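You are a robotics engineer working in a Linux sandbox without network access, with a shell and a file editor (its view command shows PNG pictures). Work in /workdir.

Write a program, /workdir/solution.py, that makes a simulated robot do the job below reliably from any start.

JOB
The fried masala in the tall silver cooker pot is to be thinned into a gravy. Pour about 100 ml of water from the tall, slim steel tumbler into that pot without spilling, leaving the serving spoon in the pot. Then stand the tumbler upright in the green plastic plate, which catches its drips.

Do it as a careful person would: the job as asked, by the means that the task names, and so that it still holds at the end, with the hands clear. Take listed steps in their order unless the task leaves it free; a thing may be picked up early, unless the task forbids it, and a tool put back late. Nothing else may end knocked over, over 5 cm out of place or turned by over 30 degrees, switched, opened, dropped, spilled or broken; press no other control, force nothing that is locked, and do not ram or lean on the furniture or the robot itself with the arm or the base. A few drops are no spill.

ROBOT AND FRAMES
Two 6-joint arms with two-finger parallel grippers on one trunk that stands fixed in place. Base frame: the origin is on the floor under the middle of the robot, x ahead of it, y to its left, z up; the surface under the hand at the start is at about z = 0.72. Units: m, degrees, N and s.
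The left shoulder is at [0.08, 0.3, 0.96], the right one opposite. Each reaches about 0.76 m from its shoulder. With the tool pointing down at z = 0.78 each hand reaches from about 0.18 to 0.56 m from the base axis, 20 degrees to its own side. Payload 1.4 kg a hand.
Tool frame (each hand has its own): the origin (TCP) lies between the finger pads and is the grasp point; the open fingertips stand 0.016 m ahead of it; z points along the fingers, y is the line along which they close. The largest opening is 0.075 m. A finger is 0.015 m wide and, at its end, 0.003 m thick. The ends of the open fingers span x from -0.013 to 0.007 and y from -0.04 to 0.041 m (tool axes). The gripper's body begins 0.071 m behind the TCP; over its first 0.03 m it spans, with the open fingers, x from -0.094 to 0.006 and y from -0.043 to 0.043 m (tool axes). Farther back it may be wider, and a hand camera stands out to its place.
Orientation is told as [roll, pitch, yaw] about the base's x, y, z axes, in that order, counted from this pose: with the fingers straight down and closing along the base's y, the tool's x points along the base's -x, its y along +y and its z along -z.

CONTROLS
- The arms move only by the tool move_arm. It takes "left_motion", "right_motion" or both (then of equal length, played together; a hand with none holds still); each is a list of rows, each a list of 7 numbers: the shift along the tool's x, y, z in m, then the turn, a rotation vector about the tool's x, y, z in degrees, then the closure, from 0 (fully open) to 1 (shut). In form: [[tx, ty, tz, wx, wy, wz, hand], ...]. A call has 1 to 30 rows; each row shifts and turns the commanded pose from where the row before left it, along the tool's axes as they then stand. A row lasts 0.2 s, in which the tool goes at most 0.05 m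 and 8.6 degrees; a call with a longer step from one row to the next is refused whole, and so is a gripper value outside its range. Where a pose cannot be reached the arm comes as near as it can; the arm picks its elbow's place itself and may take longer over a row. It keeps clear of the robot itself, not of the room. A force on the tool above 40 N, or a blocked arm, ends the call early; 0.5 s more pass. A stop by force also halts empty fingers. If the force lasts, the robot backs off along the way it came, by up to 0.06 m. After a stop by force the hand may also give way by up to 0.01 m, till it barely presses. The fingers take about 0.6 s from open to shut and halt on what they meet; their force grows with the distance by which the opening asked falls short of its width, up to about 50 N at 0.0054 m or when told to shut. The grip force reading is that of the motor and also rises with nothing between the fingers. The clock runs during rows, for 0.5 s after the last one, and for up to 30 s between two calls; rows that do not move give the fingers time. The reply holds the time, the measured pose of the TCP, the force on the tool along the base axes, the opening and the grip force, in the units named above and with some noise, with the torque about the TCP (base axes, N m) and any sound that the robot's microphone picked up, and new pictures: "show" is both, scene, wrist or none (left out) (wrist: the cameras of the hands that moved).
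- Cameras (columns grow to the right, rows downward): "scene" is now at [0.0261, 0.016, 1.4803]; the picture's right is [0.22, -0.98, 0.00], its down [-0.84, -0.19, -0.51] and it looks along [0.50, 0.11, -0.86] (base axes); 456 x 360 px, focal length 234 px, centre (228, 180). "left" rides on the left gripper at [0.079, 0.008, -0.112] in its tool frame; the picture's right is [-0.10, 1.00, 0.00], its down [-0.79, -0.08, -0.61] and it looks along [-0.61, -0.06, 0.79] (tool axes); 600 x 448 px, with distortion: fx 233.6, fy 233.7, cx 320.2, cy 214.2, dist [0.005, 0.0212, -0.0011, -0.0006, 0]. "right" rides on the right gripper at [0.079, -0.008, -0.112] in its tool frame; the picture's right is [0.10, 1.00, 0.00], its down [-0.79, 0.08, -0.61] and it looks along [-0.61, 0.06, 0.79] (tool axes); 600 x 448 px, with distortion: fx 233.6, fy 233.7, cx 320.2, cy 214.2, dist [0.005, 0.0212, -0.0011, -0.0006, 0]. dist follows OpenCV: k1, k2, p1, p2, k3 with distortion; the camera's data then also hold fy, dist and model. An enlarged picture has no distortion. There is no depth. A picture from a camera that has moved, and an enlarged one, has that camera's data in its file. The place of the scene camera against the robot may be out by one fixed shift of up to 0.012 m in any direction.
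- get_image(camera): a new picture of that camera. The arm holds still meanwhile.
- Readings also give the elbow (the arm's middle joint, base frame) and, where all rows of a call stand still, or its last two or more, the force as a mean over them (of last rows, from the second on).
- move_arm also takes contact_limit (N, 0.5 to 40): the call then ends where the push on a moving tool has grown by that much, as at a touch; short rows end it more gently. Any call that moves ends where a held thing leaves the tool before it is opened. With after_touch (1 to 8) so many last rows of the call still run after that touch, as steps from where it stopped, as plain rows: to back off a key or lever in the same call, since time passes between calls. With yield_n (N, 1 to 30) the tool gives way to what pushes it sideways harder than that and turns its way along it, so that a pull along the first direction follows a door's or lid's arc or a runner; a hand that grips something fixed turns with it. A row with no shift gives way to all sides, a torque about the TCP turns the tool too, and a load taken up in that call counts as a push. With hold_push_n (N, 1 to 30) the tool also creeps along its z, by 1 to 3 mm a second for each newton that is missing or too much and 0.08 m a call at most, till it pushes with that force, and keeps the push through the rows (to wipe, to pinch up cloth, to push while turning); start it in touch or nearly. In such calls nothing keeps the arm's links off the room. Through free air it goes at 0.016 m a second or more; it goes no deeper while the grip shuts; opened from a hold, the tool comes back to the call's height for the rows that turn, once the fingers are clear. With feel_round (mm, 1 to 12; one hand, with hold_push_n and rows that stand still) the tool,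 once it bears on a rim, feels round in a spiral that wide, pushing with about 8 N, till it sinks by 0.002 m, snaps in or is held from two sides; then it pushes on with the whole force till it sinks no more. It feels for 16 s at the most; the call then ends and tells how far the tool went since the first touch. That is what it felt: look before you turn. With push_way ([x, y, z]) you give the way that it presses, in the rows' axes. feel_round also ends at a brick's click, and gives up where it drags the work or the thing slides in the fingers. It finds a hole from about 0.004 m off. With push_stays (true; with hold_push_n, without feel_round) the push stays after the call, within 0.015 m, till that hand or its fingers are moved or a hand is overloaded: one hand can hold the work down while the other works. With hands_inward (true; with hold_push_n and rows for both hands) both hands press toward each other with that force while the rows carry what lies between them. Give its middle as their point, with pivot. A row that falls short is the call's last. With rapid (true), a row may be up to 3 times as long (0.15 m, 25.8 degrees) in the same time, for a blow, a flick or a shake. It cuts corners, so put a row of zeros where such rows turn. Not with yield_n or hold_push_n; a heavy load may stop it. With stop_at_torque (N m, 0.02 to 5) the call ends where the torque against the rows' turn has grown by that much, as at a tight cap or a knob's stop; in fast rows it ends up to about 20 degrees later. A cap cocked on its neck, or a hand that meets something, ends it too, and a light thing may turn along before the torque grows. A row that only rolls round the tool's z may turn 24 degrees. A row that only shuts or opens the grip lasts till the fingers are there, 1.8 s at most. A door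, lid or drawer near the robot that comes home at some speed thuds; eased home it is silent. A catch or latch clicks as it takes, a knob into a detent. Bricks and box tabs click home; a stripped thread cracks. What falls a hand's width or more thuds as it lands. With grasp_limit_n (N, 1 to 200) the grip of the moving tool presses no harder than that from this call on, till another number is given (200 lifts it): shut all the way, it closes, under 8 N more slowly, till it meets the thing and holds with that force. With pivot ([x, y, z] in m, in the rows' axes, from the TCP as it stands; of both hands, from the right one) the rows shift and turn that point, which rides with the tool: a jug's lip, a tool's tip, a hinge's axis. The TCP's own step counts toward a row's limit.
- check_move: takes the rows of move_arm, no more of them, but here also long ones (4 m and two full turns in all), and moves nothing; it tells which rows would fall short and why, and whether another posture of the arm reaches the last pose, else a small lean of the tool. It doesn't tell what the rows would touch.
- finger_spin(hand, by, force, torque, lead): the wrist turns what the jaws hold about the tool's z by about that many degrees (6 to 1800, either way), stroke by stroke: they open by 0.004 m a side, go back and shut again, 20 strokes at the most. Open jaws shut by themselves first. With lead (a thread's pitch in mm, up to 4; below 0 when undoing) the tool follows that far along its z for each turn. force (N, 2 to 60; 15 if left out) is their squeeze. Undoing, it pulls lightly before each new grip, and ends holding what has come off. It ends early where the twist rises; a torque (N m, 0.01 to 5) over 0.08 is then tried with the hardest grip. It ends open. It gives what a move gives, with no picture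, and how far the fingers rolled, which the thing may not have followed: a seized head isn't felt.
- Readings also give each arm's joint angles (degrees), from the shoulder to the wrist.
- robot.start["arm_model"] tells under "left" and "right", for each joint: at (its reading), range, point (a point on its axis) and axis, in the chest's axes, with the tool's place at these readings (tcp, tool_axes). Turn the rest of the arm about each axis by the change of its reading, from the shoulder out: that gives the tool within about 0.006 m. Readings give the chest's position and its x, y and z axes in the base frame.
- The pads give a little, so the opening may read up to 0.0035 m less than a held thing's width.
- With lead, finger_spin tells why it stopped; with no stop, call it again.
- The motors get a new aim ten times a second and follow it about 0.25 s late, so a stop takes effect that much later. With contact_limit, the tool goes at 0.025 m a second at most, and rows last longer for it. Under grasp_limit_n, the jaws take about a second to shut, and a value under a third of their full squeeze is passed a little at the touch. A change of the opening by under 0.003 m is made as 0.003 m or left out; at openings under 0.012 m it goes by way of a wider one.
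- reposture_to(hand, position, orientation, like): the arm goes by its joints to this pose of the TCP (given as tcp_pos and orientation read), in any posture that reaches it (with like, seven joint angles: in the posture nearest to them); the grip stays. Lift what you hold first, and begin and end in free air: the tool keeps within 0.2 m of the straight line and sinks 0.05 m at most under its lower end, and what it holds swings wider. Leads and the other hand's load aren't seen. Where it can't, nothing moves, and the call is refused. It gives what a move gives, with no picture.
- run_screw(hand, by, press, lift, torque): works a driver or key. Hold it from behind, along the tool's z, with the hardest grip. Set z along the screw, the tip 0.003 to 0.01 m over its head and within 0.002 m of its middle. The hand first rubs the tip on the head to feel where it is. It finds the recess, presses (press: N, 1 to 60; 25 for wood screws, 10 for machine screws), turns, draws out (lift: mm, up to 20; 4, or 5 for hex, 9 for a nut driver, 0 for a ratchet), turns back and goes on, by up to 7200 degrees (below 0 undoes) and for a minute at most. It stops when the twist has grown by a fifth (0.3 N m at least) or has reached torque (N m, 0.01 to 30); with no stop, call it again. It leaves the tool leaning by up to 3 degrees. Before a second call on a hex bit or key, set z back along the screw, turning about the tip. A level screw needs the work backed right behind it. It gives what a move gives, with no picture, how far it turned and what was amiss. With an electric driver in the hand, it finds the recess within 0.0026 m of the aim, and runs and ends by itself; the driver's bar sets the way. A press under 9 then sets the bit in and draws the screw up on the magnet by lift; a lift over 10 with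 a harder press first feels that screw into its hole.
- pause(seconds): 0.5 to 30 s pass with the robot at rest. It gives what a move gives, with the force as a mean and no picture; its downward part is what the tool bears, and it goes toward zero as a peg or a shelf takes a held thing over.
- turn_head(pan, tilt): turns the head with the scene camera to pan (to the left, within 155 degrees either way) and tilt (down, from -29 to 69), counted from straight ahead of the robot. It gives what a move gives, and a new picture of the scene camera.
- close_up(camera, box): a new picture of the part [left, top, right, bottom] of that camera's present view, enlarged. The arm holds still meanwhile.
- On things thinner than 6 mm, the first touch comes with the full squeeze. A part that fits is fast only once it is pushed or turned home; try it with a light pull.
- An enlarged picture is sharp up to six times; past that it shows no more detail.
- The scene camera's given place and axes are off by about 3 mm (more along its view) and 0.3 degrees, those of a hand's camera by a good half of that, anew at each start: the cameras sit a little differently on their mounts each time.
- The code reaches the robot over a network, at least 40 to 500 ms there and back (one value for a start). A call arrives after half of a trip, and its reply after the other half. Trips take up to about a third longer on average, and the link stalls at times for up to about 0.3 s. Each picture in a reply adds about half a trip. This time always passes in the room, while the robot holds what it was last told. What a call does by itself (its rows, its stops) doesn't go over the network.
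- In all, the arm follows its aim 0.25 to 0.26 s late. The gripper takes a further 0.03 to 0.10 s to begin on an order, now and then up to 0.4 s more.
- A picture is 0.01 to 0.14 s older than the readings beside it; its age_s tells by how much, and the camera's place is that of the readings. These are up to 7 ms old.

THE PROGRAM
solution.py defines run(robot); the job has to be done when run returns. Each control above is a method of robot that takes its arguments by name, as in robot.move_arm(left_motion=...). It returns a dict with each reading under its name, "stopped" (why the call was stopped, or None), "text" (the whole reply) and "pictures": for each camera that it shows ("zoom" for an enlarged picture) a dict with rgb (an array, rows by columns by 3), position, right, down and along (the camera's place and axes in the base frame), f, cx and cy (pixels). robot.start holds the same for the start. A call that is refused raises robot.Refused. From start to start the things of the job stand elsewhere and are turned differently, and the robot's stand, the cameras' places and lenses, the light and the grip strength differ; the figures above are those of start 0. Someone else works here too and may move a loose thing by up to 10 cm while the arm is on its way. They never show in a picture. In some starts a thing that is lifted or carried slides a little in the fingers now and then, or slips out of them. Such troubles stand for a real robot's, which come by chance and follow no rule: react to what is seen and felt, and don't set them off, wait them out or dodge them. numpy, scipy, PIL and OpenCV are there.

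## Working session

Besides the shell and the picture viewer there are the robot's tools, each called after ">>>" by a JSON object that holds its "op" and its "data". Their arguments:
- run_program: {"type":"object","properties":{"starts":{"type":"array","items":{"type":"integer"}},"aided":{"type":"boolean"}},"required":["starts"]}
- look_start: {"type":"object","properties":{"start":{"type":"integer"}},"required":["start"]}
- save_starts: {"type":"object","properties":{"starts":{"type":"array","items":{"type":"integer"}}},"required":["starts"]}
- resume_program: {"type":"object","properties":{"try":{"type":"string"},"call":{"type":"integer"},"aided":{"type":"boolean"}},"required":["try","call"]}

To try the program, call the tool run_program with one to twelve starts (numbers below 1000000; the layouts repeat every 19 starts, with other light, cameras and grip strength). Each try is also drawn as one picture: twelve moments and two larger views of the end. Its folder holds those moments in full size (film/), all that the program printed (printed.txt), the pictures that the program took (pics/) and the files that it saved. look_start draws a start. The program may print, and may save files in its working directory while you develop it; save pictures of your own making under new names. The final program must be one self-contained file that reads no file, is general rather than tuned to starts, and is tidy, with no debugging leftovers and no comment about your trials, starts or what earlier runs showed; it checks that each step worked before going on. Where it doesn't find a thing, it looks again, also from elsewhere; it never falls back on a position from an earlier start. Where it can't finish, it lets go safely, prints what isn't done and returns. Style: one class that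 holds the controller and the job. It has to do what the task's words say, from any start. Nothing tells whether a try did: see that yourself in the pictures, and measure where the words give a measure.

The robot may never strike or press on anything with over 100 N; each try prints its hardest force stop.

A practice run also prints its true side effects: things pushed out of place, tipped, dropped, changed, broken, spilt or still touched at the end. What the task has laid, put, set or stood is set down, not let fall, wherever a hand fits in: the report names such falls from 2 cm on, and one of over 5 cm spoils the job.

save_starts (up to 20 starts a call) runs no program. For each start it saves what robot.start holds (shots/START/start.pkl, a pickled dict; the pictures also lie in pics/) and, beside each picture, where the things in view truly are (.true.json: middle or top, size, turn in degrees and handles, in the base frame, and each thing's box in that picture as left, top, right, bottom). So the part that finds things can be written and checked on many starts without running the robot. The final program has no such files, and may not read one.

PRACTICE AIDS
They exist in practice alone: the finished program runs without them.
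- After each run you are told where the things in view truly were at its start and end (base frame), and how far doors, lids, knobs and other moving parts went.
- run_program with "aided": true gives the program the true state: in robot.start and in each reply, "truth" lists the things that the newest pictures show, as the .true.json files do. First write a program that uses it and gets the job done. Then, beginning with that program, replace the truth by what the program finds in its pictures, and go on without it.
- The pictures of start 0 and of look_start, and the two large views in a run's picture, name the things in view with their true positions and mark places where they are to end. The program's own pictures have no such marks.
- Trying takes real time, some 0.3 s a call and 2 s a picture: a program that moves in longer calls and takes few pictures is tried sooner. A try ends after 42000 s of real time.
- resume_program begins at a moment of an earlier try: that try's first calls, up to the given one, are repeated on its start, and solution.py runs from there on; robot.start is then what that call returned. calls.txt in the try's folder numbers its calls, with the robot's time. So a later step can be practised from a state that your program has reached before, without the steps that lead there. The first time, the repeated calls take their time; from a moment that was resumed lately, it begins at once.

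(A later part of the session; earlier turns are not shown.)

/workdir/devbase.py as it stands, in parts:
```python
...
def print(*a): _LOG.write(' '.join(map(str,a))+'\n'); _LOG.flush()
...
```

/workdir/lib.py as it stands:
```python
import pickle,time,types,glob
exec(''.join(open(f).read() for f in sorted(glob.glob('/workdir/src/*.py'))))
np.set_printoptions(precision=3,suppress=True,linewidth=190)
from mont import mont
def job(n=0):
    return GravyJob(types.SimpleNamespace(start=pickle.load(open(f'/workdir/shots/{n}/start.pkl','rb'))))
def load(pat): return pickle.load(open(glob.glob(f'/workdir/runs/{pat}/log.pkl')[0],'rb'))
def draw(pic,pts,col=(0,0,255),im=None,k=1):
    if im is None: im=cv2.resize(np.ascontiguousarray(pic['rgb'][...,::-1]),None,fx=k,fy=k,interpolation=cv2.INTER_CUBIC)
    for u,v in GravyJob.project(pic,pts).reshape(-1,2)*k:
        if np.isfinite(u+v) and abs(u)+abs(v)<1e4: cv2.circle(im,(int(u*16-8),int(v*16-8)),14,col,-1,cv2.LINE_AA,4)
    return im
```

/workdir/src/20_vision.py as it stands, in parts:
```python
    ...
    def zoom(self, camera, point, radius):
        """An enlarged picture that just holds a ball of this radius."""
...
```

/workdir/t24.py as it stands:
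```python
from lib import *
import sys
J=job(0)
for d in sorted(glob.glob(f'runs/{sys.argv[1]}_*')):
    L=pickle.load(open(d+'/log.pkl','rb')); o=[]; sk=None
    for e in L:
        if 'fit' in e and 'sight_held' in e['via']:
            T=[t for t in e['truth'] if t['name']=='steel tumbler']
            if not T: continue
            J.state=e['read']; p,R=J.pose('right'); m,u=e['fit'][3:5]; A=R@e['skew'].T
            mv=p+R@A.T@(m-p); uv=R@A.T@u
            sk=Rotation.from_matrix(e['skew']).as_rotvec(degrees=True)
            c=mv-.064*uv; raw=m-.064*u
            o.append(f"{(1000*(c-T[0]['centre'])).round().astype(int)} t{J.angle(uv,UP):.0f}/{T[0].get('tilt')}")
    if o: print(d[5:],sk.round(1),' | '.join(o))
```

View /workdir/pics/a.png

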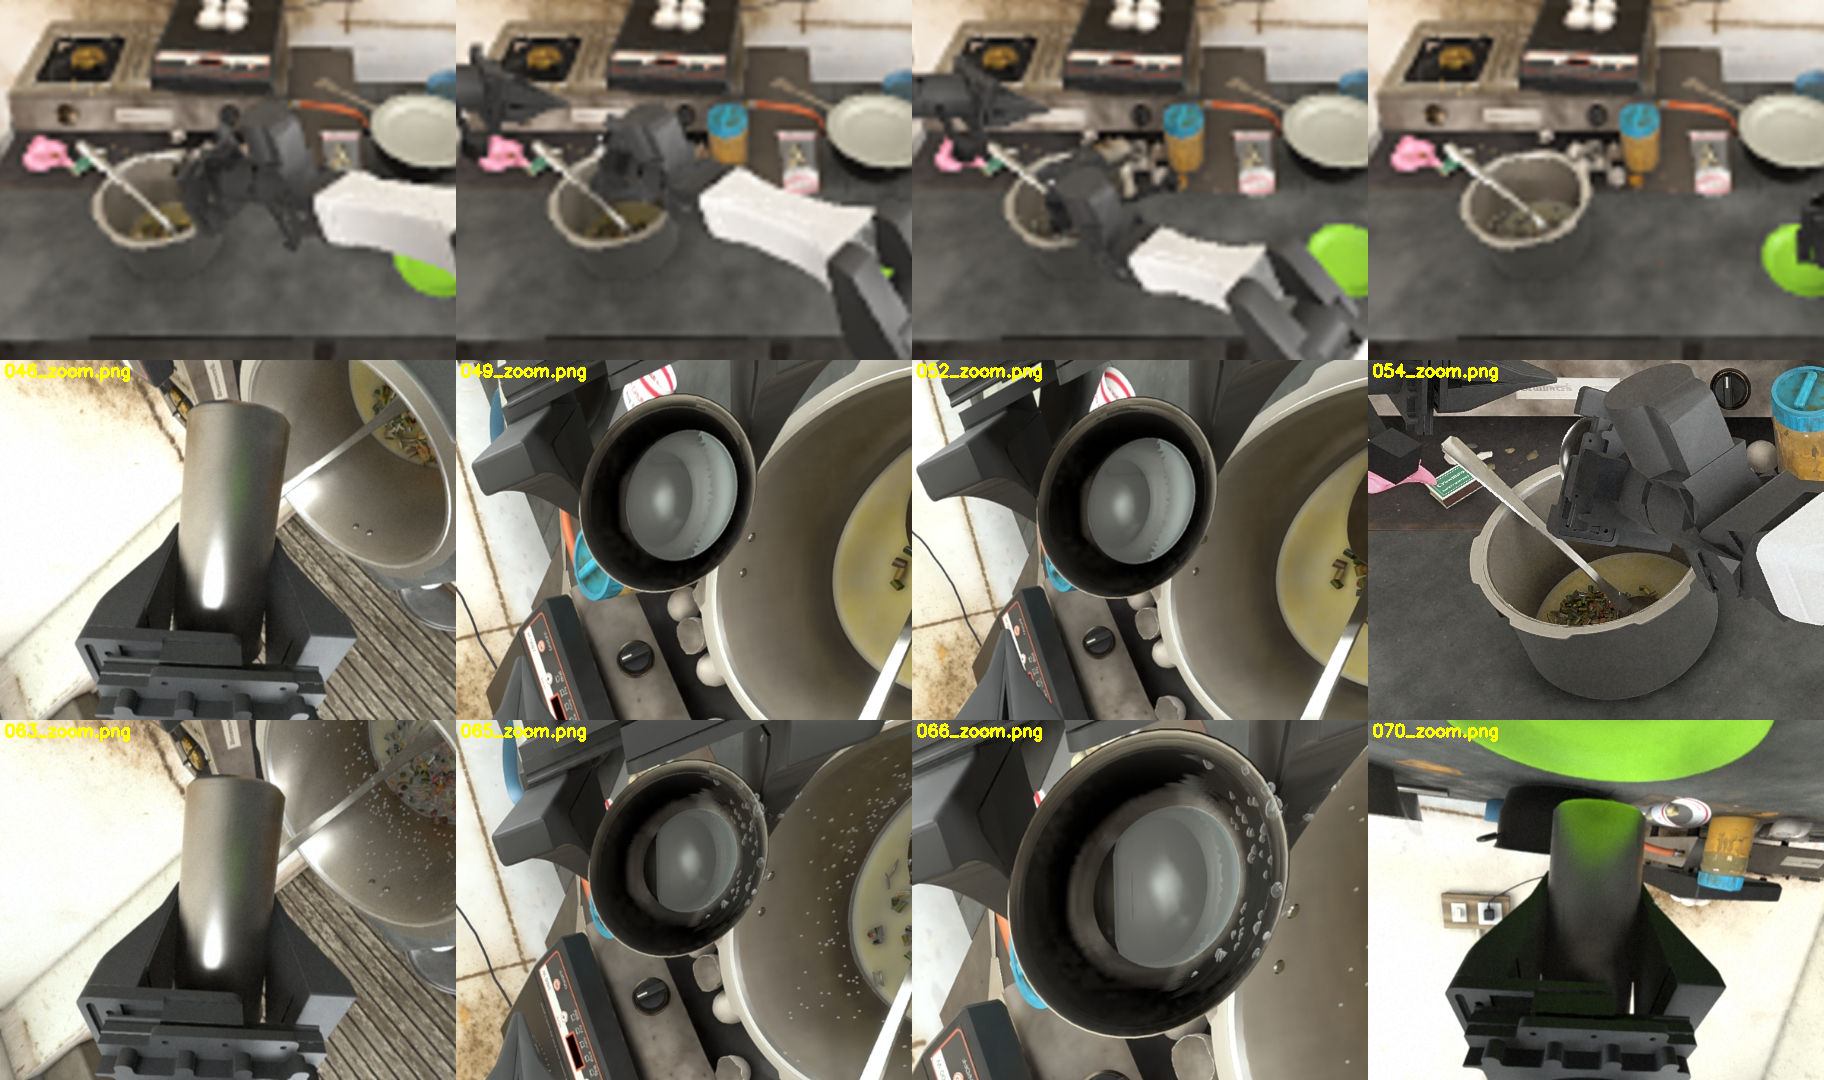

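```bash
cd /workdir; cat > t35.py <<'E'
import cv2,glob,json,sys,numpy as np
for d in sorted(glob.glob('runs/02[34]_*')):
    Z=[(f,json.load(open(f[:-4]+'.json'))) for f in sorted(glob.glob(d+'/pics/*zoom.png'))]
    ref=Z[1]; P=[f for f,j in Z if abs(j['f']-ref[1]['f'])<3 and abs(j['cx']-ref[1]['cx'])<1 and abs(j['cy']-ref[1]['cy'])<1]
    g=lambda f:cv2.GaussianBlur(cv2.imread(f,0).astype(np.float32),(0,0),1.0)
    def shift(a,b,box):
        x0,y0,x1,y1=box; w=np.eye(2,3,dtype=np.float32)
        try: return cv2.findTransformECC(a[y0:y1,x0:x1],b[y0:y1,x0:x1],w,cv2.MOTION_TRANSLATION)[1][:,2].round(2)
        except Exception: return None
    out=[shift(g(P[0]),g(f),(95,200,190,290)) for f in P[1:]]
    print(d[5:],[f'{f[-12:-9]}:{o}' for f,o in zip(P[1:],out)])
E
python3 t35.py | grep -E "250001|start56|start58|start57"; python3 - <<'E'
import cv2,glob,numpy as np
from scipy import ndimage
d='/workdir/runs/024_start250001'
F=sorted(glob.glob(d+'/film/*.png'))
for i in (1,2,3,9,10,11): print(F[i][-11:],cv2.imread(F[i]).shape)
E
grep -E "glide" runs/021_start4[0-5]/dev.txt | awk 'NR<0'; grep -E "^ *glide" runs/017_start37/dev.txt | cut -c1-150; python3 t24.py 017 2>&1 | cut -c1-220 | tail -14
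```

```text
023_start56 ['014:[-0.04 -0.03]', '044:[0.07 0.06]', '053:[0.15 0.01]']
023_start57 ['014:[-0.05 -0.01]', '045:[0.09 0.08]', '054:[0.17 0.02]']
024_start250001 ['014:[-0.07 -0.03]', '045:[0.14 0.08]', '054:[0.18 0.04]']
024_start58 ['014:[-0.02  0.01]', '048:[0.08 0.08]', '058:[0.12 0.04]']
m/01_6s.png (400, 640, 3)
m/02_8s.png (400, 640, 3)
/03_15s.png (400, 640, 3)
/09_92s.png (400, 640, 3)
/10_98s.png (400, 640, 3)
11_110s.png (400, 640, 3)
  glide t=20.0 p=[ 0.5774 -0.1089  0.7875] err=[ 0.  -0.3 -0.3] rot=[ 0.1 -0.  -0.2] dq=[-0.02  0.06  0.14 -0.24  0.09  0.14] q=[ 20.  48. 114. -48.  
  glide t=24.4 p=[ 0.6038 -0.0968  0.7722] err=[-0.1 -0.3  0.4] rot=[-0.5 -0.3  0.2] dq=[ 0.01 -0.11  0.21 -0.14  0.09 -0.53] q=[ 20.  54. 105. -47.  
  glide t=29.0 p=[ 0.6292 -0.0849  0.7749] err=[1.  0.3 2.4] rot=[ 0.2 -0.  -0.2] dq=[-0.04 -0.22 -0.2   0.37  0.    0.21] q=[ 20.  58.  97. -42.  89.
  glide t=33.5 p=[ 0.6478 -0.0731  0.7729] err=[-0.3  0.5 -0.6] rot=[ 0.  -0.1  0.1] dq=[ 0.09  0.01  0.11 -0.17 -0.03  0.03] q=[ 21.  61.  89. -37.  
  glide t=40.5 p=[ 0.6474 -0.0743  0.7968] err=[-0.9 -0.8 -6.2] rot=[-0.1  0.3 -0.1] dq=[-0.05  0.78  0.03 -0.5   0.01  0.03] q=[ 21.  57.  90. -34.  
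  glide t=44.8 p=[ 0.6478 -0.0733  0.9558] err=[-0.5  0.2 -9.2] rot=[-0.2  0.7  0. ] dq=[ 0.05  0.73  0.37 -0.4  -0.09  0.03] q=[21. 39. 82. -8. 89.  
  glide t=49.0 p=[0.5088 0.158  0.9441] err=[-1.6 -1.2 -2.7] rot=[-0.2  0.7 -0.5] dq=[ 0.09 -0.23  0.6   0.03  0.48  0.66] q=[41. 44. 75. -4. 71. -6.]
  glide t=52.4 p=[0.586  0.199  0.9486] err=[-0.9  0.4 -2. ] rot=[ 0.   0.8 -0.2] dq=[ 0.09  0.83 -1.69  1.48  0.04  0.58] q=[ 47.  71.  27.  17.  95.
  glide t=70.2 p=[0.5747 0.1834 0.9424] err=[-0.4  0.5 -5.4] rot=[0.2 0.3 0.1] dq=[ 0.06  0.18  0.68 -0.67 -0.13  0.26] q=[ 47.  61.  48.   6.  95. -4
  glide t=71.3 p=[0.5739 0.1838 0.9457] err=[-1.7  0.6 -2. ] rot=[ 0.2  0.5 -0.1] dq=[ 0.11 -0.03  0.28  0.1   0.1   0.54] q=[ 47.  61.  47.   7.  95.
  glide t=73.0 p=[0.587  0.1935 0.9395] err=[-0.7  0.3 -3.1] rot=[ 0.3  0.7 -0.1] dq=[-0.03  0.22 -0.23  0.44 -0.19  0.64] q=[ 48.  67.  38.   7. 100.
  glide t=74.3 p=[0.5769 0.1838 0.9402] err=[ 1.3  0.6 -7.5] rot=[ 0.   0.4 -0. ] dq=[-0.09  0.97 -0.32 -0.4  -0.1   0.24] q=[ 47.  62.  46.   7.  95.
  glide t=84.9 p=[ 0.5258 -0.2579  0.8045] err=[-1.8 -0.2 -3.4] rot=[ 0.1  0.6 -0.2] dq=[-0.    0.32  0.07  0.12  0.21  0.15] q=[  4.  35. 136. -57.  
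  glide t=90.3 p=[ 0.535  -0.2577  0.7641] err=[ 4.3 -0.8  6. ] rot=[ 0.3 -1.5 -0.4] dq=[-0.08 -0.13 -0.06 -1.33  0.17  0.25] q=[  4.  45. 133. -63.  
  glide t=96.9 p=[ 0.4588 -0.2637  0.9031] err=[-1.  -0.2 -1. ] rot=[ 0.3 -0.2 -0.3] dq=[-0.03 -0.16  0.54 -0.56  0.    0.33] q=[  4.   5. 126.   6.  
017_start11 [ 1.2 -1.9 -3.2] [ 11  -2 -16] t1/1 | [ 15  -2 -13] t44/44 | [ 11  -3 -19] t1/2
017_start13 [ 1.4  2.7 -3.5] [-2  5  2] t1/1 | [-2  6  2] t43/43 | [4 2 1] t4/3
017_start14 [-0.4  4.7  1. ] [-2  5  9] t1/1 | [-1  7 14] t46/44 | [2 2 4] t1/1
017_start15 [-0.8 -3.3  2. ] [ 18  -7 -25] t1/1 | [ 28   2 -15] t45/46 | [ 11  -4 -27] t1/1
017_start16 [ 1.2  7.9 -3.1] [-11   7  27] t1/1 | [-8 15 32] t46/47 | [-9  0 23] t10/11
017_start19 [-1.   2.   2.6] [7 1 0] t0/0 | [6 4 6] t45/45 | [ 5  0 -2] t1/1
017_start20 [ 0.7  1.1 -1.9] [ 7 -1 -5] t1/1 | [ 4  1 -6] t45/46 | [ 6  1 -7] t1/2
017_start21 [-0.5  3.3  1.2] [2 3 4] t1/1 | [2 8 6] t45/45 | [ 6  1 -3] t2/1
017_start22 [ 0.2  0.1 -0.5] [ 3  1 -7] t1/0 | [ 3 -1 -4] t45/45 | [ 4  0 -8] t1/1
017_start23 [ 0.4  0.7 -1. ] [3 3 4] t2/0 | [1 4 3] t44/44 | [ 6 -1 -3] t5/5
017_start37 [ 1.1 -1.7 -2.7] [  9   5 -17] t1/1 | [ 10   2 -13] t45/46 | [  9   2 -21] t2/3
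017_start8 [ 2.3 -1.  -5.6] [ 14   1 -14] t2/2 | [ 12  -2 -13] t43/44 | [ 16   0 -17] t2/1
```

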